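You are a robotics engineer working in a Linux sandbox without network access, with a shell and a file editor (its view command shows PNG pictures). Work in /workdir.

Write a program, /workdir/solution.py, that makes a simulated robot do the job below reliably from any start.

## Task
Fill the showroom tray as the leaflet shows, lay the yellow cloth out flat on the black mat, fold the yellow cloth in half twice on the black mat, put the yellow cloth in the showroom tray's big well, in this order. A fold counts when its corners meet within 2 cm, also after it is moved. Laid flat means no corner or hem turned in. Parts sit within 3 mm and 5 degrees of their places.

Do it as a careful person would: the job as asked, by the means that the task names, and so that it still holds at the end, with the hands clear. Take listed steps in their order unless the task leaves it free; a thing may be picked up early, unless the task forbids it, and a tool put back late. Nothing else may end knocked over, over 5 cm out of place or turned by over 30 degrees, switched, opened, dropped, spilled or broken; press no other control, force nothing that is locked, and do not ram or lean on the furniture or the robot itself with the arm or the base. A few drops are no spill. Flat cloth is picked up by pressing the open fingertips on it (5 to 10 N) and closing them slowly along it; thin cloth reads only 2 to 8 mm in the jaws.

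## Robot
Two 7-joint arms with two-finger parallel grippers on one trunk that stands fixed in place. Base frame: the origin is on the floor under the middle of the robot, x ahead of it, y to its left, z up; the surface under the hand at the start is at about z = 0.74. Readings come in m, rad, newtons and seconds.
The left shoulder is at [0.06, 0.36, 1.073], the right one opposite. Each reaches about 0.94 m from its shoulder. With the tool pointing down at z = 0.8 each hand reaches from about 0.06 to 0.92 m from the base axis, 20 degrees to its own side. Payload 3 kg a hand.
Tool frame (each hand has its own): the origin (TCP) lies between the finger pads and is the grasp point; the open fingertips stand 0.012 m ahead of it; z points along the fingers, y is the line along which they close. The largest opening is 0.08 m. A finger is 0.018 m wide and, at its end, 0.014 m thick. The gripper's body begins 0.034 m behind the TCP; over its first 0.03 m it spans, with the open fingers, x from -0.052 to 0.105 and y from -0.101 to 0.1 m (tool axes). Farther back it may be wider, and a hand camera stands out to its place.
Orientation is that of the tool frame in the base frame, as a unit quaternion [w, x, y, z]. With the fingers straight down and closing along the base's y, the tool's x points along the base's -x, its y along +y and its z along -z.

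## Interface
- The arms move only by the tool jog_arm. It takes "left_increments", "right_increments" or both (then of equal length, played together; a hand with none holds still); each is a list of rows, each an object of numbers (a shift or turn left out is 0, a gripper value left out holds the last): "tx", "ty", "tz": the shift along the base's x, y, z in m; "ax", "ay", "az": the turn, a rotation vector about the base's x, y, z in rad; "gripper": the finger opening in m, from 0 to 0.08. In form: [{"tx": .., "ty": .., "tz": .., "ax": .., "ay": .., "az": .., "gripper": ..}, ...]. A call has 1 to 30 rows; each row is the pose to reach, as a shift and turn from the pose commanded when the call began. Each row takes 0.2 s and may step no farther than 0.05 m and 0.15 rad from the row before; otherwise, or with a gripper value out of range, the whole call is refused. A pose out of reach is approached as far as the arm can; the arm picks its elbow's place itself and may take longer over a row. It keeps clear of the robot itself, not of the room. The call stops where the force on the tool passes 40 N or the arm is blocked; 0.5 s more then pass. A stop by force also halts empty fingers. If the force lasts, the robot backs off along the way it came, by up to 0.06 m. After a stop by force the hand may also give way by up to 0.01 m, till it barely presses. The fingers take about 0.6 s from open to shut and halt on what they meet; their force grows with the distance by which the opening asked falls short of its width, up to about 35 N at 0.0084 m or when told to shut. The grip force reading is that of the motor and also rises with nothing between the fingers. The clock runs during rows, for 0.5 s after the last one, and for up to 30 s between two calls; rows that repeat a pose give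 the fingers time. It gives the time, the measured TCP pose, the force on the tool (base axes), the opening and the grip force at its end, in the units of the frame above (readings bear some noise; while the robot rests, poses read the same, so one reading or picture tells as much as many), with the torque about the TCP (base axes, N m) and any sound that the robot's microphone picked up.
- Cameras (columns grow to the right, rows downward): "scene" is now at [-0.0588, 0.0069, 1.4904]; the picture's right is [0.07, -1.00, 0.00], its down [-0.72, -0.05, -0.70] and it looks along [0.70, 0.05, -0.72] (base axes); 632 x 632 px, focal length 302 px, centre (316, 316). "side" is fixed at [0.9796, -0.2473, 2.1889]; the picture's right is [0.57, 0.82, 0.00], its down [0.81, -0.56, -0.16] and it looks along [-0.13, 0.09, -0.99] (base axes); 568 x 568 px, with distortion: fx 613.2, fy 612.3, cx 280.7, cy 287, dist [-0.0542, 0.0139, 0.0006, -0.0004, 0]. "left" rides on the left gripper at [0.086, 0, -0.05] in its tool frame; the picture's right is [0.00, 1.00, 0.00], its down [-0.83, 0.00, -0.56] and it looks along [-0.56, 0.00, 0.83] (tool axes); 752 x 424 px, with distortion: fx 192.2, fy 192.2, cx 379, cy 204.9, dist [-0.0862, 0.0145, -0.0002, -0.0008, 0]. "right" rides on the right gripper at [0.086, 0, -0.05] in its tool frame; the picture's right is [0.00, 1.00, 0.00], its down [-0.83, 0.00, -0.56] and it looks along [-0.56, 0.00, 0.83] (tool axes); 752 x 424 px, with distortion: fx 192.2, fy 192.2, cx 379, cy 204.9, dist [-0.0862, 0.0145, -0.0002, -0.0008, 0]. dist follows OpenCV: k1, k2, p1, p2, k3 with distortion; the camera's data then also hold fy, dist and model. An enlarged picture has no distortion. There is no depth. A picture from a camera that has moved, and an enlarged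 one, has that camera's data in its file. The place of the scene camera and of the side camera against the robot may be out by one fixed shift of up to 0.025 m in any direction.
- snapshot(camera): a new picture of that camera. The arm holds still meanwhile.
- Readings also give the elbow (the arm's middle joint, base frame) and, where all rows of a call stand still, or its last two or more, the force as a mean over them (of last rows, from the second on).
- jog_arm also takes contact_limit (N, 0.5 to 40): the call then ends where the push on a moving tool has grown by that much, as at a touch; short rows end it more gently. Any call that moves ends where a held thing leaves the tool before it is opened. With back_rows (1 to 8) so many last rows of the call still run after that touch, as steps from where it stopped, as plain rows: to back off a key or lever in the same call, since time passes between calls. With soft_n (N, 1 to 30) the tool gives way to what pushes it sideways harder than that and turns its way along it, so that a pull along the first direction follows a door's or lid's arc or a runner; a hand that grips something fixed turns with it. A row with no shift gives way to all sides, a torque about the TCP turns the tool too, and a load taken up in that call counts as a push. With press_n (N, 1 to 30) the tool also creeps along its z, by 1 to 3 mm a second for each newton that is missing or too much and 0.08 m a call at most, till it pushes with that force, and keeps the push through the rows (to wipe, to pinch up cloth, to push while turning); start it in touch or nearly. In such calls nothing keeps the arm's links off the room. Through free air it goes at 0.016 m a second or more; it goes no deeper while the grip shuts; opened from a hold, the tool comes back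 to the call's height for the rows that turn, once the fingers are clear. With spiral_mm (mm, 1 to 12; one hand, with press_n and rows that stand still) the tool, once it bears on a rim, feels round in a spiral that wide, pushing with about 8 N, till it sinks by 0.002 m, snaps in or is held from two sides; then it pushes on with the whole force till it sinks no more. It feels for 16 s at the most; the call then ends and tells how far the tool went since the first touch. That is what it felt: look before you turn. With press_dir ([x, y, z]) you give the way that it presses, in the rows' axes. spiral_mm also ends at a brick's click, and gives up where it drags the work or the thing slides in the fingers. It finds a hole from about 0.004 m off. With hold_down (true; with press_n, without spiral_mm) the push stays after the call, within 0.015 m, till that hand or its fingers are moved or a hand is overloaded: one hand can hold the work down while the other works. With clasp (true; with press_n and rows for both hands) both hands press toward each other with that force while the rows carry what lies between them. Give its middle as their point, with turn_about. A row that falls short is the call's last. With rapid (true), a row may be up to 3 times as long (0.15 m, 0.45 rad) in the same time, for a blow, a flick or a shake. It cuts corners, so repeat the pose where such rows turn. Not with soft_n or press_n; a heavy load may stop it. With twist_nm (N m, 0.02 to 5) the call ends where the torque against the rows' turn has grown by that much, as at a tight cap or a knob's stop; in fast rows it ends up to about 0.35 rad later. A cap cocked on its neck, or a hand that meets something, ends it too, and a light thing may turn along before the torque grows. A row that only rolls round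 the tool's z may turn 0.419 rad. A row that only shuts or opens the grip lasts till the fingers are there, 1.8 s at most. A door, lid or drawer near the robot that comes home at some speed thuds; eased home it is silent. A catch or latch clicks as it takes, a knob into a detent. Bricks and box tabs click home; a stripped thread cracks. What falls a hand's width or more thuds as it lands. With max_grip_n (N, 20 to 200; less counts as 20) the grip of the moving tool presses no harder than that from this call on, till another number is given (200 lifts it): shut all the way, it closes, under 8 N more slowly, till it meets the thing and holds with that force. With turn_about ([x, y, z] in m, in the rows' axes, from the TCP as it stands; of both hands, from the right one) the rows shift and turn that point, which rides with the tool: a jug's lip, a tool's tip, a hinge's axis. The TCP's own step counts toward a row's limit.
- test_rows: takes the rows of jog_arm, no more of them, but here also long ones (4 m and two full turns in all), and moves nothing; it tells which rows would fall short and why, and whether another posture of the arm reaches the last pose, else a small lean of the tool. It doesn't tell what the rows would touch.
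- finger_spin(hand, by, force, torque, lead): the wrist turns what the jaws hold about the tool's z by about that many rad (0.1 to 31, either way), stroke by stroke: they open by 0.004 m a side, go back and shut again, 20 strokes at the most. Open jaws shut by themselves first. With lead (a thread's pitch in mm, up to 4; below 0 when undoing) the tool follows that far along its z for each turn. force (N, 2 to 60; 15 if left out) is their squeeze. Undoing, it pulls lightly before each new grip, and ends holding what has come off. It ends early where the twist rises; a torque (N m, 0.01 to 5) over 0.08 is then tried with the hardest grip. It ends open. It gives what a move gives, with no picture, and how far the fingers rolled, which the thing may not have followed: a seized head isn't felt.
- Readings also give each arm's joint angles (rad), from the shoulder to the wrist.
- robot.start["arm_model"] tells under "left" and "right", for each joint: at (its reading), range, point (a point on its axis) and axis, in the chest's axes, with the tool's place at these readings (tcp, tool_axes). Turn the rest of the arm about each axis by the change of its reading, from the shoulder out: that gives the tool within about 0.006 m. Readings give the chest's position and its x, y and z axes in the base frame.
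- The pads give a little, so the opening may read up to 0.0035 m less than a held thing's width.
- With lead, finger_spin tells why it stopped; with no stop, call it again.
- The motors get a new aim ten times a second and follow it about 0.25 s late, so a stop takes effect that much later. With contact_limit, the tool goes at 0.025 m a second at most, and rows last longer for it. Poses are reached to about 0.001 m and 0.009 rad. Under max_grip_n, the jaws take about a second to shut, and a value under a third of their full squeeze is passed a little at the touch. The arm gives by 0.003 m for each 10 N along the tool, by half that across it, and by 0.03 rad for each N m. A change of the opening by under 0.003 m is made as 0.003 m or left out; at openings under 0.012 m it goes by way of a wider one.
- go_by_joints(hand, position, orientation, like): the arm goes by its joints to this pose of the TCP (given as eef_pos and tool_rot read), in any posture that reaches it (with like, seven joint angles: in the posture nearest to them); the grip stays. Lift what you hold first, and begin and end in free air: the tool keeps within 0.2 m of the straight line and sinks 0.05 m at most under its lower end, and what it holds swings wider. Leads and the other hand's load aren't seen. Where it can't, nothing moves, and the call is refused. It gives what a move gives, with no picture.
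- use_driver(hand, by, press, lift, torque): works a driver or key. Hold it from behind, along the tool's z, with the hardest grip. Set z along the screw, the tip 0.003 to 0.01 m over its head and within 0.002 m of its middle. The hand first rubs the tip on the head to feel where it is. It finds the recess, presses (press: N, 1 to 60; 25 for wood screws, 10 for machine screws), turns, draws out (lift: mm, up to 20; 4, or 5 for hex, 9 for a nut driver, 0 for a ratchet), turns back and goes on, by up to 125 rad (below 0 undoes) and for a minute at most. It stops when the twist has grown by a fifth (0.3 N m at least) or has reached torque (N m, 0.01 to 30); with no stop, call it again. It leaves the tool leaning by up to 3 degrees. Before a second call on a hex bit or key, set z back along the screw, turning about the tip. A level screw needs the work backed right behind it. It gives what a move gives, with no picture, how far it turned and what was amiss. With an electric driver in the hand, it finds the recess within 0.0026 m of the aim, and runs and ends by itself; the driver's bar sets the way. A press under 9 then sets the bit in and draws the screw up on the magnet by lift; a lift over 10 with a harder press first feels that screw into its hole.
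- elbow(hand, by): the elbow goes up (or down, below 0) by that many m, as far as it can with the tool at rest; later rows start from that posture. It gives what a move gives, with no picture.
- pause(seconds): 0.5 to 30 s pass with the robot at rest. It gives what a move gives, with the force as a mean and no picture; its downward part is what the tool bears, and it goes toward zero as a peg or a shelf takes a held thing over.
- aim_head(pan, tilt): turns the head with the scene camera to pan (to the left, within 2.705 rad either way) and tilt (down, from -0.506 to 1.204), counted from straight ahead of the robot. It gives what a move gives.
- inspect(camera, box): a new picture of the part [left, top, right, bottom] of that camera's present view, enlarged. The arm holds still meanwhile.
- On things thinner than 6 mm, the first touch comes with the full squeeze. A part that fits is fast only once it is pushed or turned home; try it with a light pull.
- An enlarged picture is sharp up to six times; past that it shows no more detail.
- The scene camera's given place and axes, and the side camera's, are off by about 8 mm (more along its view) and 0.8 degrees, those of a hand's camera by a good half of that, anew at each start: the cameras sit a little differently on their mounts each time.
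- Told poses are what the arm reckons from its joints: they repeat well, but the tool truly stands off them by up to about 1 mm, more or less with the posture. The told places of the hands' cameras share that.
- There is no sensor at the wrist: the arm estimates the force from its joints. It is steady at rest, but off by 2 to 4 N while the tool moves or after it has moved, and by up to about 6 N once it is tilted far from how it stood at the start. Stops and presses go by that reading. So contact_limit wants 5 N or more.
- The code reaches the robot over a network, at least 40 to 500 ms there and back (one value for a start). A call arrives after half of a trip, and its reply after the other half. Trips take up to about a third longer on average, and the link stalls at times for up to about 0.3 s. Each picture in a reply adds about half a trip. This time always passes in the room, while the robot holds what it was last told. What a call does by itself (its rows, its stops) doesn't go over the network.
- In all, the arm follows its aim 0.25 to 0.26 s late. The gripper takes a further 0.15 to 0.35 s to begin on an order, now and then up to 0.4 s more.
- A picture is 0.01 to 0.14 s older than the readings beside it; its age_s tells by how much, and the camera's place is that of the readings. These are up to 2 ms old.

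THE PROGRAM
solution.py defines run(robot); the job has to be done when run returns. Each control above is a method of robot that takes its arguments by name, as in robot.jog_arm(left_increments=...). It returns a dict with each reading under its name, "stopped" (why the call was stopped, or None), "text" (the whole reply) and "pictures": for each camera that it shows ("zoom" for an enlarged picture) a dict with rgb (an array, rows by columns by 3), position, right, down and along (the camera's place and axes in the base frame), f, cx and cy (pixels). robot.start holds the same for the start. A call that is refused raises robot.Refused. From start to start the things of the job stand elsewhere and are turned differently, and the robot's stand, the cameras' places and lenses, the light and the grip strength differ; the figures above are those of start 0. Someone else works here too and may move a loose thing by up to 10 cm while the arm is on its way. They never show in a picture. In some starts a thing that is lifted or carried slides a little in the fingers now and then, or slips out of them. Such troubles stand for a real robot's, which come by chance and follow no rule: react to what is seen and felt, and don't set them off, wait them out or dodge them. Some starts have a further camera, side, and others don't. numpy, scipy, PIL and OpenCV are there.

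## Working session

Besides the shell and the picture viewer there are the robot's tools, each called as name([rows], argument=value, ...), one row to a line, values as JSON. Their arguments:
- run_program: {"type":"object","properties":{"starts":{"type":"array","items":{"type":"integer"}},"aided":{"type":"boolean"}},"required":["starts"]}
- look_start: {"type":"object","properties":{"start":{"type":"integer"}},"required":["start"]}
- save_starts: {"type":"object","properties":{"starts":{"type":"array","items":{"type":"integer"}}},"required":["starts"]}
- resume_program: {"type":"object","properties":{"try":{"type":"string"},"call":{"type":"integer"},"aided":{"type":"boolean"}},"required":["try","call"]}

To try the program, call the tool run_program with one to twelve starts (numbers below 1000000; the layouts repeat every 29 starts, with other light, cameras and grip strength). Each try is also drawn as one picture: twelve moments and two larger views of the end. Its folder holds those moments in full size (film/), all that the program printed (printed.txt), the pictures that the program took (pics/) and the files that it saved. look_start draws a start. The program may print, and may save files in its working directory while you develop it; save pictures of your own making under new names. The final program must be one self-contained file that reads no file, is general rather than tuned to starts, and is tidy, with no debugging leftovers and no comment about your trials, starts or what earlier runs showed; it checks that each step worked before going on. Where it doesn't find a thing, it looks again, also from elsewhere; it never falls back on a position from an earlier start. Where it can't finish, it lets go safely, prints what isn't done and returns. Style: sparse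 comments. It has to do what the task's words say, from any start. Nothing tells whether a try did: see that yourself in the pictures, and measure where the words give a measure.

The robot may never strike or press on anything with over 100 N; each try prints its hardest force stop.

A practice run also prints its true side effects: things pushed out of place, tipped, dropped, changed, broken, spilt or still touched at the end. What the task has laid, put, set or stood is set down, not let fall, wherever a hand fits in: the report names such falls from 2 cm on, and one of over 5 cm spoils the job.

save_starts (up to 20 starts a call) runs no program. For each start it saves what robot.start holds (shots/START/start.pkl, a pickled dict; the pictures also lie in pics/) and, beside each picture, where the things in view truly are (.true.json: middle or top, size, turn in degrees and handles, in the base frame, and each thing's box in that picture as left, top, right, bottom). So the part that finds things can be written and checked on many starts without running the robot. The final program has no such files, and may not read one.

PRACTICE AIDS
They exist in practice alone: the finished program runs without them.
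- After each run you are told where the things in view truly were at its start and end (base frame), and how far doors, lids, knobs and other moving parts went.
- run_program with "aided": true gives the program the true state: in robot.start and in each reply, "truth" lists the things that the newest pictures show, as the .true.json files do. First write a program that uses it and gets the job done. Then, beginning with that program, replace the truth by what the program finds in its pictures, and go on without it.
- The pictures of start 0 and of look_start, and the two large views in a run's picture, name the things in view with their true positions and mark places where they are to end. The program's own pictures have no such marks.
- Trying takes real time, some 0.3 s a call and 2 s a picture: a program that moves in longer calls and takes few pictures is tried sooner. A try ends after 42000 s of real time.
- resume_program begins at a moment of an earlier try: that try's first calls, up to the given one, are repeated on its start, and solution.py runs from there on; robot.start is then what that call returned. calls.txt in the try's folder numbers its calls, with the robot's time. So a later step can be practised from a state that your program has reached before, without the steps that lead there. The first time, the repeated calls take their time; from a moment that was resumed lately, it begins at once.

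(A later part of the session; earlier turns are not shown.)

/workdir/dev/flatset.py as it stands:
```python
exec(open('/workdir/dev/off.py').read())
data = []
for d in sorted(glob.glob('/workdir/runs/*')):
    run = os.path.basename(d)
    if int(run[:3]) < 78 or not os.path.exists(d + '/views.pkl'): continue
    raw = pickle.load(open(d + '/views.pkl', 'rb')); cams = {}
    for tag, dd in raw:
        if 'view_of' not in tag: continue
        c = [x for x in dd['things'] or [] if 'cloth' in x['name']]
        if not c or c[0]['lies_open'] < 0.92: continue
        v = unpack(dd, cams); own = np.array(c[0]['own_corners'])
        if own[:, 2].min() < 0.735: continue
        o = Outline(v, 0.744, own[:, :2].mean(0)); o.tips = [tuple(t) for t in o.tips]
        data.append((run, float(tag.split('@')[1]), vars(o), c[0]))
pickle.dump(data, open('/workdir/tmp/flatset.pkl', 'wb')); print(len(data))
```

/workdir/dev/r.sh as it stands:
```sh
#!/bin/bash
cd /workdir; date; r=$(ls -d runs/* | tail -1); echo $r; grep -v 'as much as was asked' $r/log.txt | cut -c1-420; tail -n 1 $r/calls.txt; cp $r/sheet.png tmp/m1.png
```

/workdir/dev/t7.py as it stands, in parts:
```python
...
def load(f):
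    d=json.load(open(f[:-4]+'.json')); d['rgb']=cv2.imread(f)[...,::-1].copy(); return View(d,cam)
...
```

resume_program(try="113_start193", call=526, aided=true)

```text
start 193: the program ran to its end; ended at 1180 s after 27 calls; force stops 0; side effects: none; picture: runs/117_start193/film.png
truly, at the start (base frame, m): small cleaner bottle middle [0.609, -0.029, 0.78], turned 157.0 degrees; round watch charger middle [0.826, -0.169, 0.746], turned 31.0 degrees; green watch head middle [0.708, -0.24, 0.745], turned -86.0 degrees; green strap pack middle [0.754, -0.155, 0.772], turned -38.0 degrees; round watch charger middle [0.689, -0.085, 0.746], turned -61.0 degrees; purple watch head middle [0.626, -0.103, 0.745], turned -92.0 degrees; purple strap pack middle [0.689, -0.153, 0.772], turned 107.0 degrees; round watch charger middle [0.552, -0.104, 0.746], turned 155.0 degrees; orange watch head middle [0.571, -0.171, 0.745], turned -92.0 degrees; orange strap pack middle [0.873, -0.111, 0.772], turned -171.0 degrees; round watch charger middle [0.816, -0.237, 0.746], turned 160.0 degrees; red watch head middle [0.648, -0.214, 0.745], turned 173.0 degrees; red strap pack middle [0.802, -0.061, 0.772], turned -152.0 degrees; yellow cloth middle [0.71, 0.222, 0.761], its own corners [[0.738, 0.298, 0.743], [0.691, 0.224, 0.743], [0.661, 0.117, 0.743], [0.657, 0.27, 0.743]], 27% lying open; black mat top [0.73, 0.19, 0.742], turned -90.0 degrees; showroom tray's big well top [0.638, -0.385, 0.748], turned -90.0 degrees
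truly, at the end (base frame, m): small cleaner bottle middle [0.847, -0.525, 0.788], turned 157.0 degrees; round watch charger middle [0.848, -0.475, 0.754], turned -132.0 degrees; green watch head middle [0.77, -0.332, 0.753], turned -90.0 degrees; green strap pack middle [0.573, -0.52, 0.78], turned -90.0 degrees; round watch charger middle [0.848, -0.425, 0.754], turned -60.0 degrees; purple watch head middle [0.77, -0.394, 0.753], turned -90.0 degrees; purple strap pack middle [0.618, -0.521, 0.78], turned 90.0 degrees; round watch charger middle [0.848, -0.325, 0.754], turned 155.0 degrees; orange watch head middle [0.77, -0.455, 0.753], turned -90.0 degrees; orange strap pack middle [0.662, -0.521, 0.78], turned 90.0 degrees; round watch charger middle [0.848, -0.375, 0.754], turned -170.0 degrees; red watch head middle [0.771, -0.518, 0.753], turned -90.0 degrees; red strap pack middle [0.706, -0.521, 0.78], turned 90.0 degrees; yellow cloth middle [0.694, 0.179, 0.743], its own corners [[0.812, 0.329, 0.745], [0.829, 0.067, 0.743], [0.58, 0.029, 0.743], [0.547, 0.296, 0.745]], 99% lying open; black mat top [0.73, 0.19, 0.742], turned -90.0 degrees; showroom tray's big well top [0.638, -0.385, 0.748], turned -90.0 degrees
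done
```

```bash
cd /workdir && dev/r.sh
```

```text
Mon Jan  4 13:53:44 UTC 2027
runs/117_start193
1134 LOOK f0 104% at [697 176] sides [259 276 256 269] diag [381 368] dent 0 bulge 14 short 12 | open 0.97 gaps [261 254 256 249 377 342] top 0.754
   short [ 0.  8.  5. 12.] true off [ 5. 19.  6. 23.] z [745. 743. 743. 754.]
1152 pressed 16 [[813, 327, 745], [830, 67, 743], [580, 29, 743], [544, 297, 742]] 0.75 tcp [560. 285. 756.] 0.0236
1155 bent [[812, 329, 745], [829, 67, 743], [580, 29, 743], [549, 293, 742]] 0.751 tcp [560. 285. 756.] 0.0127
1157 free [[812, 329, 745], [829, 67, 743], [580, 29, 743], [547, 296, 745]] 0.751 tcp [560. 286. 783.] 0.0127
1171 after [[812, 329, 745], [829, 67, 743], [580, 29, 743], [547, 296, 745]]
1179 LOOK f0 106% at [694 179] sides [254 279 267 270] diag [383 374] dent 1 bulge 14 short 7 | open 0.99 gaps [263 252 269 267 379 363] top 0.751
   short [2. 6. 1. 7.] true off [ 3. 15.  8.  7.] z [745. 743. 743. 745.]
553 1179.3 s inspect
```

View /workdir/tmp/m1.png

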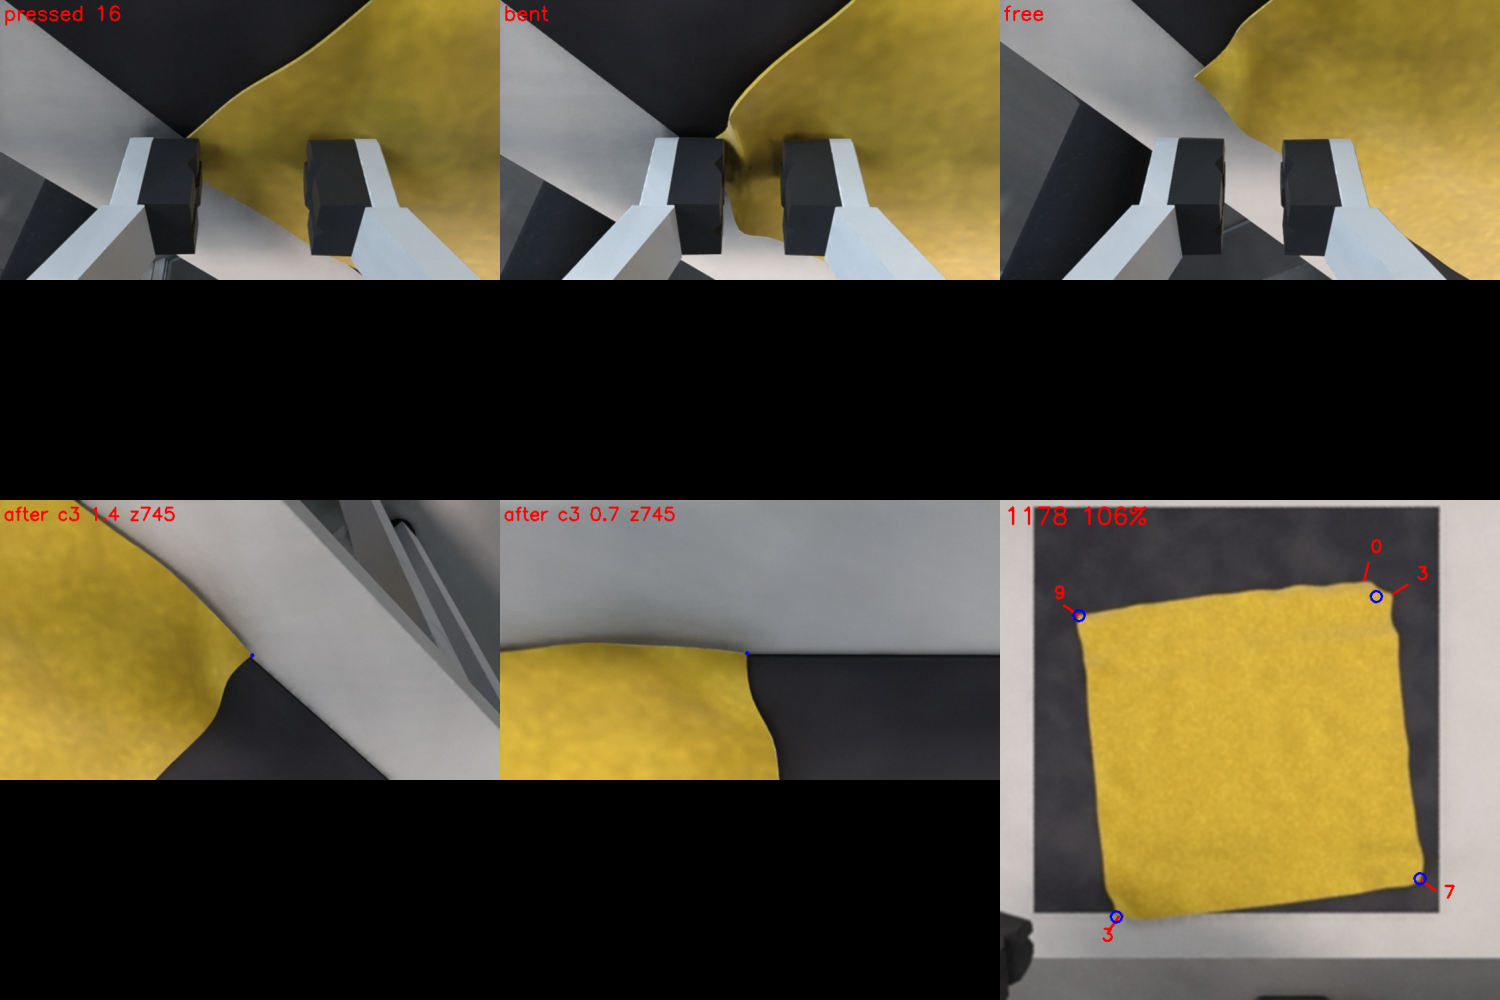

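```bash
cd /workdir && cp -r src dev/src_113 && python3 dev/flatset.py && python3 dev/flatfit.py && python3 - <<'E'
import pickle, numpy as np, itertools
np.set_printoptions(precision=1,suppress=True,linewidth=170)
rows=pickle.load(open('tmp/flatrows.pkl','rb'))
print('off z short diag cut wide')
for r in rows:
    if r[0]=='193' and r[1] in (1133,1178,1258,1216,1215): print(r[:3],np.array(r[3:9]), round(r[7]+r[5]+0.25*r[8],1))
R=np.array([r[3:] for r in rows]).reshape(-1,4,11)
off=R[...,0].max(1); bad=off>=14; good=off<11
for b,c in ((1,0),(1,0.25),(0.5,0)):
    f=(R[...,4]+b*R[...,2]+c*R[...,5]).max(1); t=np.sort(f[bad])[[0,2,5,10,20]]; print([int((f[good]>=x).sum()) for x in t],t)
m=(R[...,0]>13)&(R[...,0]<32); print(np.percentile(R[m][:,[0,2,3,4,5]],[0,10,50,90,100],axis=0))
E
sed -n 1,525p src/d_tray.py | sed -n '/def unseated/,$p'
```

```text
235
off z short diag cut wide
('193', 1216, 0) [ 3.9  2.   2.1  1.6  5.7 16. ] 11.8
('193', 1216, 1) [15.3  0.   6.4  3.  13.1 29.7] 26.9
('193', 1216, 2) [ 7.1  0.   0.9 -1.1  9.7 26.1] 17.1
('193', 1216, 3) [11.5 14.   5.4  4.9  9.8 26.5] 21.8
[17, 9, 5, 1, 1] [15.1 16.1 17.  18.2 19.4]
[7, 4, 4, 1, 0] [22.5 23.2 23.7 25.  26.2]
[10, 8, 7, 1, 1] [12.6 13.2 13.5 14.3 15.2]
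[[13.1  3.1  1.8  4.6 10.6]
 [14.4  5.7  4.5  9.9 19.2]
 [18.8  9.3  7.9 12.6 30.7]
 [26.8 15.3 13.3 16.3 35.9]
 [31.3 21.5 21.3 21.2 43.7]]
    def unseated(self):
        """The placed parts that a look from above no longer shows in their places."""
        room, gone = self.room, []
        self.follow_tray()
        views = [view for spot in ((0.17, -0.04), (0, -0.12))
                 for view in room.look_down(self.rig.right, room.tray.world(at(spot, 0))[:2], 0.14, 0.26 * UP)]
        for part in room.parts:
            seen = copy.copy(part)
            fit([seen], views, [other for other in room.parts if other is not part], reaches=(0.004, 0.002, 0.001))
            note('check', seen, part.placed)
            if seen.support < 0.25 or mismatch(seen, part.placed)[0] > 0.004 + 0.002 * part.kind.tall:
                gone.append(part)
        return gone

    def next_move(self, goals):
        due = [part for part in self.room.parts if part.kind is goals[0].kind and not part.placed]
        watches = [part for part in due if part.kind is WATCH and not part.fallen]
        move = next(filter(None, (self.raising(part) for part in self.room.parts if part.fallen)), None)
        if not move and not any(watch.button_known for watch in watches):
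            lost = [watch for watch in watches if not self.read_button(watch)]
            if lost:
                return self.refind(lost)
        move = move or self.plan(goals) or next(filter(None, map(self.aside, watches)), None)
        if not move and not any(self.drag(part) for part in due if part.fallen or not part.kind.tall):
            raise Trouble(f'no way to get at the {goals[0]}')
        return move

    def fill(self):
        for _ in range(60):
            filled = [part.placed for part in self.room.parts]
            goals = next(filter(None, ([goal for goal in step if goal not in filled] for step in self.steps)), None)
            if not goals:
                gone = self.unseated()
                if not gone:
                    return
                self.refind(gone)
                continue
            move = self.next_move(goals)
            if move:
                self.room.park(self.rig.other(move.arm))
                note('move', move)
                self.make(move)
        raise Trouble('the tray is not filled')
```

```bash
cd /workdir && python3 - <<'E'
import pickle, numpy as np
d=pickle.load(open('tmp/flatset.pkl','rb')); print([(x[0],x[1]) for x in d[-12:]])
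rows=pickle.load(open('tmp/flatrows.pkl','rb')); np.set_printoptions(precision=1,suppress=True,linewidth=170)
for r in rows[-8:]: print(r[:3],np.array(r[3:9]), round(r[7]+r[5]+0.25*r[8],1))
E
sed -n '/^class Filler/,/def unseated/p' src/d_tray.py; cat tmp/ps.txt | cut -c1-170
```

```text
[('113_start193', 3664.0), ('114_start193', 1134.0), ('114_start193', 1216.0), ('115_start193', 1134.0), ('115_start193', 1259.0), ('116_start180', 853.0), ('116_start180', 938.0), ('116_start180', 1024.0), ('116_start180', 1102.0), ('116_start180', 1182.0), ('117_start193', 1134.0), ('117_start193', 1179.0)]
('193', 1134, 0) [ 5.1  2.   0.2 -2.6  5.4 15.9] 9.7
('193', 1134, 1) [18.8  0.   7.3  6.1 13.5 30.3] 28.4
('193', 1134, 2) [ 5.6  0.   5.1  4.9  8.9 25.2] 20.3
('193', 1134, 3) [23.3 11.  11.8  9.2 14.1 25.2] 32.2
('193', 1179, 0) [ 3.3  2.   1.8  1.5  5.9 17.2] 12.0
('193', 1179, 1) [14.9  0.   6.1  3.1 13.  31.6] 27.1
('193', 1179, 2) [ 8.   0.   0.9 -1.1  9.8 26.6] 17.4
('193', 1179, 3) [ 7.1  2.   6.8  6.3 11.6 24.1] 24.3
class Filler:
    def __init__(self, room):
        self.room, self.rig = room, room.rig
        tray = room.tray

        def place(kind, colour, xy):
            return Thing(kind, colour, tray.world(at(xy, kind.half[2])), tray.yaw - math.pi / 2)

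        self.steps = [[place(CHARGER, 'blue', ring) for ring in RINGS[:4]],
                      [place(WATCH, colour, POCKETS[colour]) for colour in ORDER],
                      [place(PACK, colour, SLOTS[colour]) for colour in ORDER],
                      [place(BOTTLE, 'sky', RINGS[4])]]
        self.yard = cv2.convexHull(np.array([part.pos[:2] for part in room.parts], np.float32))
        self.failed, self.vacated, self.checked = [], [], None

    # -- planning

    def final(self, place):
        return any(place in step for step in self.steps)

    def holds(self, arm, part, place=None, skew=0):
        return Holds(self.room, arm, part, place or part, skew, 0.006 if self.final(place) else 0.011, self.failed)

    def grips(self, part):
        """The holds of both hands; askew to the part's sides only where no square one reaches it."""
        for size in (0, 0.2, 0.4, 0.6) * (not part.fallen):
            found = [self.holds(arm, part, skew=skew) for arm in self.rig.arms[::-1] for skew in {size, -size}]
            found = [holds for holds in found if np.isfinite(holds.merit).any()]
            if found or part.kind.round:
                return found
        return []

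    def spots(self, part):
        """Free places, the best first: the big well for tall parts, else roomy ones on the table."""
        room, height = self.room, part.kind.half[2]
        low, high = self.yard.min((0, 1)), self.yard.max((0, 1))
        spots = [at(xy, room.table + height) for xy in
                 itertools.product(np.arange(low[0], high[0], 0.02), np.arange(low[1], high[1], 0.02))
                 if cv2.pointPolygonTest(self.yard, tuple(map(float, xy)), True) > 0.01 and room.off_mat(xy) > 0.005]
        spots += list(room.tray.world(lattice((-0.055, 0), (-0.055, 0, 0.055), [height])))
        others = [other for other in room.parts if other is not part]

        def merit(spot):
            far = [(norm((other.pos - spot)[:2]), other) for other in others]
            if min(d for d, _ in far) < 0.048 or norm((spot - part.pos)[:2]) < 0.005:
                return -1
            clash = [d for d, other in far if not other.placed and other.kind.tall != part.kind.tall]
            return min(clash + [0.14]) + 0.3 * min(0.08, *(d for d, _ in far)) - 0.03 * norm(spot - part.pos) + \
                0.2 * (part.kind.tall and self.in_well(spot))

        def visits(spot):
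            return sum(name == str(part) and norm((pos - spot)[:2]) < 0.03 for name, pos in self.vacated)

        return sorted((spot for spot in spots if merit(spot) > 0), key=lambda spot: visits(spot) - merit(spot))

    def in_well(self, pos):
        return np.abs((pos - self.room.tray.pos) @ self.room.tray.rot)[:2].max() < 0.085

    def aside(self, part, put=None, spared=()):
        """A move to a free spot, clear of the spared hand poses, from which the right hand gets the part (to put)."""
        right = self.rig.right
        yaws = [0.0] if part.kind.round else np.arange(0, math.pi * (1 + (part.kind is WATCH)), math.pi / 6)
        for take in self.grips(part):
            moves, tried = [], set()
            for rank, spot in enumerate(self.spots(part) if take.free() else []):
                for place in (Thing(part.kind, part.colour, spot, yaw) for yaw in yaws):
                    if any(self.room.gaps(hand, pose, opening, [place])[place][0] < 0.006
                           for hand, pose, opening in spared):
                        continue
                    move = take.free(self.holds(take.arm, part, place, take.skew))
                    then = move and next(iter(self.holds(right, part, place).ways(put)), None)
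                    if then and not (put and then.crowd):
                        moves.append(move._replace(merit=move.merit + max(then.merit, -0.01) - 0.0002 * rank))
                        tried.add(rank)
                if len(tried) >= (1 if self.in_well(spot) else 5):
                    break
            if moves:
                return max(moves, key=lambda move: move.merit)
        return None

    def clear(self, move, spared=(), depth=0):
        """A move that takes away one of the parts that block this one."""
        spared = [*spared, *move.hands]
        found = next(filter(None, (self.aside(blocker, spared=spared) for blocker in move.crowd)), None)
        if found or depth > 1:
            return found
        ways = [way for blocker in move.crowd for take in self.grips(blocker) for way in take.ways()
                if way.crowd and move.part not in way.crowd]
        ways = sorted(ways, key=lambda way: -way.merit)[:3]
        return next(filter(None, (self.clear(way, spared, depth + 1) for way in ways)), None)

    def crosswise(self, part):
        """Hand poses and widths for a fallen part, with the jaws across it and first near its top."""
        kind, top = part.kind, part.rot[:, 2]
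        sides = [(unit(np.cross(UP, top)), span(kind, 0))] if kind.round else \
            [(part.rot[:, k], 2 * kind.half[k]) for k in np.argsort(np.abs(part.rot[2, :2])) if abs(part.rot[2, k]) < 0.75]
        for end, (side, width), rise, pitch, sign in itertools.product(
                (1, 0, -1), sides, (0, 0.006, 0.011), (0, -0.25, -0.35, 0.3, 0.55), (1, -1)):
            ahead = unit(np.cross(UP, sign * side))
            rot = np.c_[ahead, sign * side, np.cross(ahead, sign * side)]
            grip = part.pos + end * top * (kind.half[2] - 0.01) - rise * rot[:, 2]
            grip[2] = max(grip[2], self.room.floor(grip[:2]) + 0.017)
            yield np.r_[grip, tool_angles(rot @ rot_vec([0, pitch, 0]), 0)], width

    def righting(self, move, tips, spots):
        """The move, ended at a free spot where the part stands (tip 0) or lies with its top toward the shoulder."""
        room, part, (arm, start, opening) = self.room, move.part, move.hands[0]
        rot, others = tool_rot(start[3:]), [other for other in room.parts if other is not part]
        ahead, _, down = part.rot[:, 2] @ rot
        for tip, spot, turn in itertools.product(tips, spots, (0, 0.5, -0.3, 0.75, 1.0, 2.0, 3.0)):
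            pitch = wrap(math.atan2(ahead, -down) + tip)
            if not -0.4 < pitch < (0.8 if tip else 1.4) or pitch > 0.8 and not 0 < turn <= 1 or \
                    tip and (turn > 1 or self.in_well(spot) or any(norm(other.pos - spot) < 0.075 for other in others)):
                continue
            angles = arm.azimuth(spot) + arm.side * turn + math.pi * (tip < 0), pitch, 0
            swing = tool_rot(angles) @ rot.T
            goal = Thing(part.kind, part.colour, spot).rest(swing @ part.rot, room.floor(spot[:2]))
            end = arm.unwrap(np.r_[goal.pos + swing @ (start[:3] - part.pos), angles])
            if arm.slack(end) > 0.03 and not failures(self.failed, arm, end) and room.gap(arm, end, opening, others)[0] > 0.003:
                ended = move._replace(hands=[move.hands[0], (arm, end, opening)], goal=goal)
                if self.carriage(ended, start):
                    return ended
        return None

    def raising(self, part):
        """A move that stands a fallen part up; else one that lays it handier, or clears the way to it."""
        room, moves = self.room, []
        others, spots = [other for other in room.parts if other is not part], self.spots(part)
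        for (pose, width), arm in itertools.product(self.crosswise(part), self.rig.arms[::-1]):
            start, opening = arm.unwrap(pose), width + 0.011 + 0.02 * abs(pose[5])
            if min(arm.slack([start, raised(start, 0.09)])) > 0.004 and failures(self.failed, arm, start) < 2:
                gaps = room.gaps(arm, start, opening, others)
                crowd = tuple(other for other in others if gaps[other][0] < 0.002)
                moves += [Move(0, crowd, [(arm, start, opening)], arm, part, width, 0, None)] * bool(gaps[None][0] > 0.001)
        lowest, highest = (0.01, 1) if part.kind.tall else (0.008, 0.0125)
        high = [move for move in moves if lowest < (move.hands[0][1][:3] - part.pos) @ part.rot[:, 2] < highest]
        tries = [(move, [0]) for move in high] + [(move, [-QUARTER, QUARTER]) for move in moves if part.kind.tall]
        found = next(filter(None, (self.righting(move, tips, spots) for move, tips in tries if not move.crowd)), None)
        blocked = {move.crowd: move for move in moves[::-1] if move.crowd}
        return found or next(filter(None, (self.clear(blocked[crowd]) for crowd in sorted(blocked, key=len))), None)

    def plan(self, goals):
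        right, options = self.rig.right, []
        for part in self.room.parts:
            goal = next((goal for goal in goals if (goal.kind, goal.colour) == (part.kind, part.colour)), None)
            if goal and not part.placed and not part.fallen and (part.button_known or part.kind is not WATCH):
                put = self.holds(right, part, goal)
                options += [(way.merit, way, None) for way in self.holds(right, part).ways(put)]
                options += [(way.merit - 1.1 - 0.3 * (way.arm is not right), way, put) for take in self.grips(part)
                            for way in take.ways()]
                options += [(way.merit - 3, way, None) for way in put.ways() if way.crowd]
        for _, way, put in sorted(options, key=lambda option: -option[0])[:25]:
            move = self.clear(way) if way.crowd else self.aside(way.part, put) if put else way
            if move:
                return move
        moves = (self.aside(part) for part in self.room.parts
                 if part.kind.tall and not part.placed and not self.in_well(part.pos))
        return next((move for move in moves if move and self.in_well(move.goal.pos)), None)

    # -- looking

    def close_view(self, arm, part):
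        return arm.camera.zoom(part.world(cube([0, 0, 0], part.kind.half + 0.012)))

    def read_button(self, watch):
        """Turn the watch head's frame so that its button is on the +x side."""
        room, arm = self.room, self.rig.right
        room.park(self.rig.left)
        sights = sorted(((side, swing) for side in (0, math.pi) for swing in (0, 0.5, -0.5)),
                        key=lambda s: abs(s[1]) + 0.5 * math.cos(watch.yaw + sum(s) - arm.azimuth(watch.pos)))
        for side, swing in sights:
            eye = watch.pos + at(0.15 * along(watch.yaw + side + swing), 0.17)
            line = np.linspace(watch.pos, eye, 40)[:20]
            if any(box_gap((line - part.pos) @ part.rot, -part.kind.half, part.kind.half).min() < 0.01
                   for part in room.parts if part.kind.tall):
                continue
            if not room.aim(arm, watch.pos, [eye]):
                continue
            view, seen = self.close_view(arm, watch), copy.copy(watch)
            others = [part for part in room.parts if part is not watch]
            fit([seen], [view], others, reaches=(0.005, 0.003, 0.002, 0.001, 0.001))
            if seen.support < 0.4:
                return False
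            side = button_side(view, seen, others)
            if side:
                watch.rot, watch.button_known = seen.rot @ rot_z(math.pi * (side < 0)), True
                return True
        return True

    def strays(self, arm):
        """The loose parts that the hand's camera should show, but that are no longer where they were."""
        room, view, gone = self.room, arm.camera.snap(), []
        for part in room.parts:
            others = [other for other in room.parts if other is not part]
            pixels = view.project(part.world(part.kind.skin))
            if part.placed or norm(part.pos - view.eye) > 0.3 or not view.sees(pixels, 5).all() or \
                    sample(hidden_mask(view, part, others), pixels).mean() > 0.25:
                continue
            for close in (False, True):
                seen = copy.copy(part)
                fit([seen], [self.close_view(arm, part) if close else view], others, reaches=(0.004, 0.002, 0.001))
                if seen.support > 0.2 and norm(seen.pos - part.pos) < 0.006:
                    break
            else:
                gone.append(part)
        return gone

    def refind(self, parts):
        room = self.room
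        room.parts = [part for part in room.parts if part not in parts]
        missing = room.survey([(part.kind, part.colour) for part in parts], [part.pos[:2] for part in parts])
        if missing:
            raise Trouble('not found: ' + ', '.join(str(Thing(kind, colour, UP)) for kind, colour in missing))

    # -- moving

    def carriage(self, move, start):
        """The lowest free way for the part, held at this pose, to its goal."""
        room, part, load = self.room, move.part, copy.copy(move.part)
        rot = tool_rot(start[3:])
        load.pos, load.rot = (part.pos - start[:3] - 0.007 * part.kind.tall * UP) @ rot, rot.T @ part.rot
        _, end, opening = move.hands[1]
        heights = room.table + end[2] - room.floor(move.goal.pos[:2]) + np.array([0.02, 0.028, 0.037, 0.044, 0.055, 0.075, 0.1])
        others = [other for other in room.parts if other is not part]
        return room.route(move.arm, start, end, heights[heights > start[2] + 0.003], opening, others, load)

    def take(self, move):
        """Grip the part; tell the way to its goal if that worked."""
        room, arm, part = self.room, move.arm, move.part
        _, pose, opening = move.hands[0]
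        way = self.carriage(move, pose)
        if not way or not room.travel(arm, level(pose, room.table + 0.105), opening):
            note('no way', bool(way))
            self.failed += [(arm, pose), (arm, move.hands[1][1])][:2 - bool(way)]
            return None
        gone = [] if self.checked is part else self.strays(arm)
        before, others = copy.copy(part), [other for other in room.parts if other is not part]
        fit([part], [self.close_view(arm, part)], others, reaches=(0.006, 0.004, 0.002, 0.001, 0.001))
        self.checked = part if gone else None
        if part.support < 0.35 or gone:
            note('gone', *gone, part.support)
< truncated lines 251-295 >
...slid or swung between the fingers."""
        view, seen = self.close_view(arm, part), copy.copy(part)
        fit([seen], [view], play=IN_HAND, frame=arm.rot, reaches=(0.008, 0.006, 0.004, 0.002, 0.001, 0.001))
        if part.kind.tall and seen.support < 0.55:
            guesses = []
            for swing, slide in itertools.product((0, 0.3, -0.3, 0.6, -0.6, 0.9, -0.9, 1.2, -1.2), (0.011, 0)):
                guess, turn = copy.copy(part), rot_vec(swing * arm.rot[:, 1])
                guess.pos, guess.rot = arm.pos + turn @ (part.pos - arm.pos) + slide * arm.rot[:, 2], turn @ part.rot
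                guesses.append(guess)
            swung = best_fit(guesses, [view], (), PIVOTED, arm.rot)
            if swung.support > seen.support + 0.1:
                seen, part.rot = swung, swung.rot
        note('in hand', part, seen, arm)
        slide = (seen.pos - part.pos) * (seen.support > 0.35)
        part.pos = part.pos + slide * ramp(np.array([norm(slide[:2])] * 2 + [abs(slide[2])]), 0.0012, 0.0025)

    def lower(self, arm, part, goal):
        """Bring the held part down into its place; tell whether it went in, feeling about if it meets a rim."""
        pose, before, tries = arm.pose, arm.pos, []
        foot = part.pos + (goal.rot[:, 2] - part.rot[:, 2]) * part.kind.half[2] * self.final(goal)
        offset = (foot - arm.pos) @ arm.rot * [1, 0, 1]
        while len(tries) < 12:
            feeler = next_feeler(tries)
            pose[:3] = goal.pos - tool_rot(pose[3:]) @ offset + rot_z(pose[3]) @ at(feeler, 0)
            above = raised(pose, part.kind.rim + 0.003)
            if tries:
                arm.go(level(arm.pose, max(arm.pos[2] + 0.002, above[2])), speed=0.03)
            if arm.go(level(pose, max(arm.pos[2] - 0.003, above[2])), above, speed=0.05, contact_limit=8):
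                arm.go(pose, speed=0.012, contact_limit=6)
            note('lowered', part, arm.pos - pose[:3], feeler * 1000)
            height = arm.pos[2] - pose[2]
            if arm.lost or height < 0.55 * part.kind.rim or not self.final(goal):
                return True
            tries.append((feeler + ((arm.pos - pose[:3]) @ rot_z(pose[3]))[:2], height - part.kind.rim))
            if len(tries) > 1 and min(excess for _, excess in tries) > 0.005:
                break
        part.pos = part.pos + arm.pos - before
        return False

    def carry(self, arm, part, way):
        """Take the held part along this way; tell whether it got there."""
        width, offset, turn = arm.width, (part.pos - arm.pos) @ arm.rot, arm.rot.T @ part.rot
        arrived = arm.go(way[0], speed=0.05) and arm.go(*way[1:], speed=0.06 if part.kind.tall else 0.11)
        part.pos, part.rot, part.sunk = arm.pos + arm.rot @ offset, arm.rot @ turn, 0.0
        if not arrived and not arm.lost and arm.width > width - 0.005:
            arm.go(raised(arm.pose, self.room.table + part.kind.half[2] - part.pos[2]), speed=0.03, contact_limit=7)
        return arrived and arm.width > width - 0.005

    def follow_tray(self, measured=None):
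        riders = [part for part in self.room.parts if part is not measured and self.room.off_tray(part.pos[:2]) < 0]
        self.room.follow_tray(riders + [goal for step in self.steps for goal in step])

    def make(self, move):
        room, arm, part, goal = self.room, move.arm, move.part, move.goal
        way = self.take(move)
        if not way:
            return
        origin, opening, place = copy.copy(part), max(arm.width + 0.008, move.hands[1][2]), goal
        part.placed = False
        self.vacated.append((str(part), origin.pos))
        for _ in range(4):
            if not self.carry(arm, part, way):
                note('carry failed', part, arm.width, self.rig.last['stopped'])
                self.failed += [(arm, move.hands[1][1])] * (not arm.lost)
                self.let_go(arm, move.hands[0][2])
                self.refind([part])
                return
            self.look_in_hand(arm, part)
            held = move._replace(hands=[(arm, arm.pose, opening)])
            rescue = part.rot[:, 2] @ place.rot[:, 2] < 0.99 and self.righting(held, [0, -QUARTER, QUARTER], self.spots(part))
            if rescue:
                note('move', rescue)
                place, way = rescue.goal, self.carriage(rescue, arm.pose)
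                continue
            if self.lower(arm, part, place):
                break
            place, way = origin, way[::-1]
        self.let_go(arm, opening)
        part.pos, part.rot = place.pos.copy(), place.rot @ rot_z(move.skew / 2)
        part.sunk = (room.tray.pos[2] + part.kind.rim + 0.001) * self.final(place)
        fit([part], [self.close_view(arm, part)], room.parts, reaches=(0.006, 0.005, 0.003, 0.002, 0.001, 0.001))
        note('set down', part, place, mismatch(part, place))
        play = 0.0027 + 0.0018 * part.kind.tall
        if self.final(goal) and (place is not goal or mismatch(part, goal)[0] > 0.8 * play):
            self.follow_tray(part)
        off, turned = mismatch(part, goal)
        if part.support < 0.3:
            self.refind([part])
        elif self.final(goal) and off < play and turned < 0.075:
            part.placed = goal

    def unseated(self):
0 ok 29 14s rbc rbc rrs FALL red strap pack [0.18 0.27] ros FALL orange strap pack [0.13 0.21] rps rpw ros* rrs* rrs* rrs* rbc rbc rrw rpw rgw row ros rgs rps FALL purple
1 ok 25 9s rbc rbc rgs FALL green strap pack [ 0.03 -0.02] rgs* rgs* rbc rbc rgw row rrw ros rpw rpw rrs FALL red strap pack [-0.05  0.21] rrs* rrs rgs ros rps FALL purpl
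2 ok 31 13s rbc rbc ros rgs FALL green strap pack [0.14 0.17] rgs* rgs* rbc rbc rgw rsb FALL bottle [-0.03  0.27] rgs rsb* rsb* row rrs rrw rrw rsb rpw rpw rps FALL purpl
3 ok 35 12s rbc FALL charger [0.07 0.24] rbc ros rbc rrs rbc rsb rbc rgw rrw rpw rgs row rps rrs ros rgs FALL green strap pack [-0.04  0.04] rsb rgs* rgs* rgs* rgs* rgs* 
4 ok 26 12s rbc rbc rsb rbc FALL charger [0.12 0.11] ros rbc rgs FALL green strap pack [0.07 0.23] rgs* rgs* rgs* rps rbc rrw rgw row rrs FALL red strap pack [-0.01  0.13
5 ok 35 12s rbc rbc rbc rsb rbc FALL charger [0.09 0.11] rrs rbc row rgw rpw rrw rgs rrs ros rps rps FALL purple strap pack [-0.02 -0.05] rsb rps* rps* rps* rps* rps* rps
6 ok 40 17s rbc rbc rbc rsb rbc rpw rgw rrw rps row ros FALL orange strap pack [-0.    0.29] ros* ros* ros* ros* ros* ros* rgs rps FALL purple strap pack [-0.04 -0.04] rs
7 ok 32 13s rbc rgs rrs rbc ros rbc rps FALL purple strap pack [-0.04  0.18] rps* rps* rps* rps* rbc rrw rgw rpw row rrs FALL red strap pack [-0.06 -0.04] rgs ros rps rps
8 ok 17 8s rbc rbc rbc rbc rgw rrw row rsb rpw ros rrs FALL red strap pack [0.09 0.29] lrs* rgs rrs rps rsb
9 ok 19 7s rbc rbc rbc rsb rbc ros rgw rpw row FALL orange watch head [0.06 0.13] row rgs rrw rrw rps rrs ros rgs rsb
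10 ok 29 13s rbc rrs FALL red strap pack [-0.03  0.12] rgs rbc rrs* rrs* rbc lbc rbc rgw rrw rpw rsb row rps rgs FALL green strap pack [ 0.04 -0.04] rgs* rgs* rgs* rgs FA
11 ok 33 17s rbc rps rbc rgs FALL green strap pack [-0.06  0.24] rgs* rbc ros rbc rrw rgs FALL green strap pack [-0.   0.2] rgs* rgw row rsb lpw rpw ros rgs FALL green st
12 ok 25 9s rbc rbc ros FALL orange strap pack [0.16 0.15] ros* rbc rgs FALL green strap pack [0.1 0.2] rgs* rbc rgw rgs FALL green strap pack [-0.01 -0.01] rgs* rgs row 
13 ok 23 8s rbc rbc rbc rbc rrw FALL red watch head [ 0.14 -0.14] rgw rrw ros rpw rsb FALL bottle [0.07 0.19] rsb* rsb* row rrs rgs rps ros rsb FALL bottle [0.   0.02] rs
14 ok 28 11s rbc rbc rbc rps rbc rgw rpw row rrs rrw rrs rgs FALL green strap pack [ 0.   -0.04] rps rgs* rgs* rgs* rgs* rgs* rgs* rgs rps FALL purple strap pack [-0.07  
15 ok 26 16s rbc rbc rsb rbc FALL charger [-0.08  0.29] rbc rgs FALL green strap pack [-0.04  0.26] rgs* rbc rrw row FALL orange watch head [0.08 0.03] rrs rgw rsb row rp
16 ok 27 14s rbc rbc rbc FALL charger [0.28 0.1 ] rrs rbc FALL charger [0.15 0.  ] rbc rsb rgs rps ros FALL orange strap pack [0.05 0.23] ros* ros* DRAG rbc rgw rpw rrw r
17 ok 25 13s rbc rbc rbc rps rbc rrw rgw row rrs rpw FALL purple watch head [0.11 0.21] rpw rgs FALL green strap pack [-0.01  0.05] rrs rgs* rgs* rps rgs rrs ros FALL ora
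18 ok 22 9s rbc rbc rbc ros FALL orange strap pack [0.03 0.05] ros* rbc row rgw rrs rrw rpw FALL purple watch head [0.06 0.19] rgs FALL green strap pack [0.13 0.19] rgs* 
19 ok 21 7s rbc rbc rps rbc FALL charger [0.06 0.21] rbc rgs rbc row rrw rgw rpw rps rgs rrs ros ros rsb FALL bottle [-0.    0.29] rsb* rsb
20 ok 22 7s rbc rbc rbc rps rbc rrw FALL red watch head [ 0.09 -0.06] rgw FALL green watch head [0.03 0.17] rrw row rpw ros rgw rps rrs FALL red strap pack [-0.07  0.17] 
21 ok 26 11s rbc rbc rsb rbc FALL charger [0.16 0.01] rbc rgs FALL green strap pack [ 0.05 -0.02] rgs* rgs* rgs* rbc rgw row rrw rpw rrs FALL red strap pack [-0.06  0.24]
22 ok 25 8s rbc rbc rps FALL purple strap pack [0.08 0.3 ] rps* rps* rbc rbc rgw rrw rps row rpw rpw FALL purple watch head [0.13 0.11] rpw rgs rps rrs ros rsb FALL bottl
23 ok 28 13s rbc rbc lbc rbc lbc rbc row rpw rrs rrw rps rgw rrs FALL red strap pack [ 0.04 -0.  ] rrs* rrs* rrs FALL red strap pack [0.   0.06] rrs* rrs* rrs rps rgs FAL
24 ok 27 9s rbc rbc rbc rgs rbc row rrw ros FALL orange strap pack [0.1  0.21] ros* ros* ros* ros* rgw rps rpw FALL purple watch head [0.17 0.13] rpw rgs rps ros FALL ora
25 ok 23 10s rbc rps FALL purple strap pack [0.02 0.03] rps* rbc rbc rgs rbc rgw FALL green watch head [0.07 0.18] rpw FALL purple watch head [0.14 0.12] rpw rrw rrs rgw 
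26 ok 28 21s rbc rbc rrs FALL red strap pack [-0.03  0.16] ros rrs* rrs* rbc rsb rbc row rrw rgw rps FALL purple strap pack [0.06 0.13] rps* rps* rpw rps FALL purple stra
27 ok 21 7s rbc rbc rbc rgs rbc rpw rgw FALL green watch head [0.03 0.13] row rps rrw rgw rgs rps rrs ros FALL orange strap pack [0.14 0.26] ros* ros* ros rsb
28 ok 30 13s rbc rbc rbc ros FALL orange strap pack [-0.01  0.32] ros* rrs ros* ros* ros* ros* ros* ros* rbc rgw row FALL orange watch head [-0.09  0.14] row FALL orange 
29 ok 25 13s rbc FALL charger [0.01 0.31] rbc rbc rrs rbc ros rbc rpw rrw row rgw FALL green watch head [0.12 0.04] rgw rrs FALL red strap pack [ 0.02 -0.02] rrs* rrs* rr
30 ok 21 9s rbc rbc rgs FALL green strap pack [0.04 0.17] lgs* rbc rgs rbc rrw rgw row ros FALL orange strap pack [0.12 0.13] ros* rpw rpw rrs rps ros rgs rsb
31 ok 27 12s rbc rbc FALL charger [0.1  0.11] rps FALL purple strap pack [-0.02  0.15] rps* rps FALL purple strap pack [-0.05  0.16] rps* rbc rbc ros rgs rbc rgw rsb row 
32 ok 17 7s rbc ros rbc rrs rbc rbc rbc rgw rrw rpw rgs row rrs ros rps rgs rsb
33 ok 25 11s rbc rbc rsb rbc rgs rps rbc rgw row rrs rpw ros FALL orange strap pack [0.11 0.14] ros* ros* ros* ros* rrw FALL red watch head [0.19 0.2 ] rrw rgs rps ros rr
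34 ok 25 10s rbc FALL charger [0.22 0.05] rbc rbc rbc rsb FALL bottle [0.01 0.01] rsb* rbc row rpw rgs rgw rrs FALL red strap pack [ 0.05 -0.01] rsb rrs* rrs* rrw rgs rrs
35 ok 24 11s rbc rbc rbc rsb rbc FALL charger [0.17 0.25] rbc rpw rgw rrw rps FALL purple strap pack [-0.05  0.19] ros rps* row rgs FALL green strap pack [-0.    0.24] rg
36 ok 25 11s rbc rgs rrs rbc ros rbc rps rbc rrw rgw rpw row rgs ros rps FALL purple strap pack [-0.03  0.03] rps* rps* rps* rrs rps rsb FALL bottle [-0.05  0.17] rsb* rs
37 ok 26 10s rbc rbc rbc FALL charger [0.02 0.26] rbc rgs FALL green strap pack [-0.08  0.3 ] rps lgs* rgs* rgs* rgs* rgs* rbc rgw row rrw rsb FALL bottle [0.04 0.2 ] rsb
38 ok 25 10s rbc rbc rbc rsb rbc ros FALL orange strap pack [0.05 0.04] ros* ros* ros* ros* ros* ros* ros* rpw rgw row rgs rrw rrw rps rrs ros rgs rsb
39 ok 30 13s rbc rrs rbc rgs rbc lbc rbc rgw rrw rpw rsb row rps FALL purple strap pack [-0.01  0.22] rps* rps FALL purple strap pack [0.03 0.05] rrs rps* rps* rgs rrs FA
40 ok 22 10s rbc rps rbc rgs FALL green strap pack [-0.05  0.04] rgs* rgs* rbc ros rbc row rgw rrw rsb lpw rpw ros rgs rps rrs rrs rsb
41 ok 27 10s rbc rbc ros FALL orange strap pack [0.12 0.21] ros* rbc rgs rbc row rgw rrw FALL red watch head [-0.02  0.05] rsb rpw rgs ros rrw ros rrs rgs rps rps rsb FAL
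42 ok 22 8s rbc rbc rbc rbc rrw FALL red watch head [ 0.13 -0.14] rgw rrw ros rpw rsb row rrs FALL red strap pack [-0.09  0.16] rrs* rrs* rgs rps ros rsb rrs rsb
43 ok 22 6s rbc rbc FALL charger [0.2  0.01] rbc rbc FALL charger [0.23 0.15] rbc rps rbc rgw rpw row FALL orange watch head [0.05 0.19] row rrs rrw rrs rgs rps ros ros r
44 ok 25 34s rbc rbc rsb rbc rgs FALL green strap pack [-0.02  0.22] rgs* rbc rrw FALL red watch head [0.05 0.2 ] rrw row rrs rgw rps FALL purple strap pack [0.01 0.15] r
45 ok 20 11s rbc rbc rbc rrs rbc rgw rrw ros row rsb rpw noway rps ros rrs noway noway rgs rgs rsb
46 ok 22 8s rbc rbc FALL charger [0.09 0.12] rbc rbc rps rbc FALL charger [ 0.15 -0.02] rbc rrw rgw row rrs FALL red strap pack [0.15 0.12] rrs* rpw rgs rrs rps ros ros r
47 ok 26 12s rbc rbc rbc ros FALL orange strap pack [-0.02  0.04] ros* rbc row rgw rrs rrw rpw rpw ros rrs rps FALL purple strap pack [-0.02 -0.04] rps* rps* rps FALL pur
48 ok 24 8s rbc rbc rps rbc rgs rbc row rrw rgw rpw rps FALL purple strap pack [-0.03 -0.01] rps* rgs rps rrs ros FALL orange strap pack [0.18 0.27] ros* ros rsb FALL bot
49 ok 28 12s rbc rbc rbc rps rbc rrw FALL red watch head [ 0.05 -0.08] rgw row rpw rsb rgs ros rrs FALL red strap pack [-0.09  0.21] lrs* rrs FALL red strap pack [-0.08  
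50 ok 25 10s rbc rbc rsb rbc rgs FALL green strap pack [-0.01 -0.04] rgs* rbc rgw row FALL orange watch head [ 0.11 -0.01] rps rpw rgs rrw FALL red watch head [0.05 0.18]
51 ok 28 11s rbc rbc rps rbc rbc rgw row rrw rpw rpw rgs rrs ros FALL orange strap pack [0.03 0.03] rps ros* ros FALL orange strap pack [ 0.06 -0.21] rrs FALL red strap p
52 ok 22 9s rbc rbc lbc rbc FALL charger [0.03 0.14] rbc lbc FALL charger [-0.07  0.19] rbc row FALL orange watch head [-0.01  0.03] row rpw rrs rrw rps rgw rrs rps rgs r
53 ok 24 9s rbc FALL charger [0.18 0.06] rbc rbc rbc rgs rbc row rrw ros rgw rps FALL purple strap pack [0.16 0.14] rps* rpw rgs ros rps rsb FALL bottle [-0.04  0.04] rsb
54 ok 29 14s rbc rps rbc FALL charger [0.2  0.11] rbc rbc rgs rbc rgw rpw rrw rsb row ros rrs rps FALL purple strap pack [0.02 0.01] rps* rps* rps* rps* rgs FALL green st
55 ok 19 10s rbc rbc rrs FALL red strap pack [0.03 0.03] rrs* rbc rsb ros rbc row rrw rgw rps rpw rgs rrs ros rps rsb
56 ok 23 7s rbc rbc FALL charger [0.23 0.02] rbc rbc rgs rbc rpw FALL purple watch head [0.14 0.03] rgw row rps FALL purple strap pack [0.01 0.21] lps* rrw rpw rpw rps rg
57 ok 22 9s rbc rbc rbc ros rbc row rgw rsb rps rrs rrw rpw rpw rgs rps ros rrs FALL red strap pack [0.04 0.04] rrs* rrs* rrs rsb
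58 ok 21 10s rbc rbc rrs FALL red strap pack [0.06 0.13] rsb ros rrs* rrs* rbc rbc row rpw rgw FALL green watch head [0.07 0.13] rgw rrw rgs rps rrs ros rsb
59 ok 24 9s rbc rbc rgs FALL green strap pack [0.1  0.27] rgs* rbc rbc rgw row rrw ros rpw rpw rrs rgs ros rps FALL purple strap pack [-0.04  0.35] rps* rps FALL purple s
```

```bash
cd /workdir && tail -32 runs/113_start192/log.txt | cut -c1-170; grep -h ' check ' runs/1[01]*/log.txt runs/09*/log.txt | awk '{print $NF}' | sort | head -12 | tr '\n' ' '; sed -n '/def survey/,/def calibrate/p' src/c_room.py; grep -n -A8 'def mismatch' src/*.py
```

```text
493 MOVE right bottle [ 0.5447 -0.0123] yaw -1.0 pitch 0.2 0.2 -> [ 0.8483 -0.4754  0.8213 -1.0493]
512   hand: shift [ 1.1  0.3 -0.9] err [ 0.5 -2.   1.7] yaw 0 tilt 1/0 s0.71 w 0.0184 TRUE slide [-0.  1. -1.]
516   lowered bottle [ 0.     -0.0003  0.    ] [0. 0.]
518   down: [0.1 0. ] err [ 0.3 -0.4  0.3] yaw 0 tilt 0/0 s0.63 true-goal [-0.3  0.4 -0.3] -9.0
520   TRAY seen-old [ 0.6 -0.5  0. ] yaw -0.0001 -0.0021 s0.55 seen-true [ 1.2 -0.4  0.3]
524   check orange strap pack [1.  0.3] err [-0.1  0.3  0.3] yaw -0 tilt 0/0 s0.64
524   check purple strap pack [1.2 1.6] err [-0.3  0.6  0.3] yaw -179 tilt 0/0 s0.77
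524   check green strap pack [1.2 0.5] err [ 0.9 -0.3  0.3] yaw -180 tilt 0/0 s0.81
524   check red watch head [0.8 4.5] err [-1.  -0.5  0.8] yaw 3 tilt 0/0 s0.24
524   check orange watch head [1.3 0.6] err [-1.5  0.6  0.8] yaw 0 tilt 0/0 s0.45
524   check purple watch head [1.4 2.6] err [0.5 0.6 0.8] yaw -3 tilt 0/0 s0.31
524   check green watch head [1.6 0.7] err [-1.3  0.1  0.8] yaw -1 tilt 0/0 s0.55
524   check charger [0.8 0. ] err [ 0.5 -0.2  0.8] yaw 0 tilt 0/0 s0.71
524   check charger [1.2 0. ] err [ 1.7 -0.7  0.8] yaw 0 tilt 0/0 s0.71
524   check charger [0.9 0. ] err [ 1.4 -1.4  0.8] yaw 0 tilt 0/0 s0.72
524   check charger [1.6 0. ] err [ 1.8 -0.4  0.8] yaw 0 tilt 0/0 s0.72
524   check red strap pack [0.4 0.9] err [ 0.  -0.3  0.3] yaw 1 tilt 0/0 s0.79
524   check bottle [0.5 0. ] err [-0.  -0.1  0.3] yaw 0 tilt 0/0 s0.76
Traceback (most recent call last):
  File "solution.py", line 2436, in guarded
    end = job(robot)
  File "solution.py", line 2529, in job
    rig = Rig(robot); room = Room(rig); fill_tray(room); LIMIT[0] = 99
                                        ~~~~~~~~~^^^^^^
  File "solution.py", line 2332, in fill_tray
    Filler(room).fill()
    ~~~~~~~~~~~~~~~~~^^
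  File "solution.py", line 1640, in fill
    move = self.next_move(goals)
  File "solution.py", line 1627, in next_move
    raise Trouble(f'no way to get at the {goals[0]}')
<run_path>.Trouble: no way to get at the red watch head
s0.24 s0.28 s0.31 s0.31 s0.32 s0.35 s0.36 s0.36 s0.38 s0.38 s0.39 s0.39     def survey(self, wanted, near=()):
        """Find the wanted parts afresh: near these places, then beside the tray, then all over the table."""
        origin = self.tray.pos[:2]
        rounds = [[xy + side for xy in near for side in ((0.04, 0.03), (-0.04, -0.03))],
                  origin + [(0.17, 0.17), (0.15, 0.32), (0.05, 0.34), (-0.05, 0.33), (-0.03, 0.17)],
                  origin + [(0.07, 0.2), (0, 0), (0.17, -0.02), (0.07, -0.12), (0, 0.46), (0.18, 0.44), (0.1, 0.6)]]
        wanted, views, spots = list(wanted), [], []
        for stops in rounds:
            for spot in stops:
                views += self.look_over(spot)
                spots.append(spot)
            for kind, colour in dict.fromkeys(wanted * bool(views)):
                box = np.min(spots, axis=0) - 0.13, np.max(spots, axis=0) + 0.13
                for part in find_parts(kind, colour, views, self.floor, box, self.parts, wanted.count((kind, colour))):
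                    if part.fallen or part.support < 0.55 or \
                            sum(view.sees(view.project(part.world(kind.skin))).all() for view in views) < 1 + kind.tall:
                        close = [view for over in ((0.06, 0, 0.26), (-0.06, 0.07, 0.26), (-0.06, -0.07, 0.26))
                                 for view in self.look_over(part.pos[:2], 0.08, np.array(over))]
                        views, box = views + close, (part.pos[:2] - 0.03, part.pos[:2] + 0.03)
                        part = next(iter(find_parts(kind, colour, close or views, self.floor, box, self.parts)), None)
                    if part:
                        if part.fallen and kind is PACK:
                            label_up(views, part)
                        self.parts.append(part)
                        wanted.remove((kind, colour))
            if not wanted:
                break
        for part in self.parts:
            seen = copy.copy(part)
            fit([seen], views, [other for other in self.parts if other is not part], reaches=(0.003, 0.002, 0.001))
            if seen.support > 0.5 and not part.placed:
                part.pos, part.rot = seen.pos, seen.rot
        return wanted

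    def look_over(self, spot, half=0.11, over=0.3 * UP):
        """A view from above, by the right hand where it gets there."""
        for arm in self.rig.arms[::-1]:
            if norm(spot - arm.shoulder[:2]) < 0.93:
                self.park(self.rig.other(arm))
                views = self.look_down(arm, spot, half, over)
                if views:
                    return views
        return []

    def calibrate(self):
src/d_tray.py:33:def mismatch(part, goal):
src/d_tray.py-34-    """Distance and turn of a part against its place."""
src/d_tray.py-35-    period = {PACK: math.pi, WATCH: 2 * math.pi}.get(part.kind, 1e-9)
src/d_tray.py-36-    return norm(part.pos - goal.pos), abs(wrap(part.yaw - goal.yaw, period))
src/d_tray.py-37-
src/d_tray.py-38-
src/d_tray.py-39-def next_feeler(tries):
src/d_tray.py-40-    """Where the pocket most likely is, given these (offset, height) misses; close to it a part sinks into the chamfer."""
src/d_tray.py-41-    if not tries:
```

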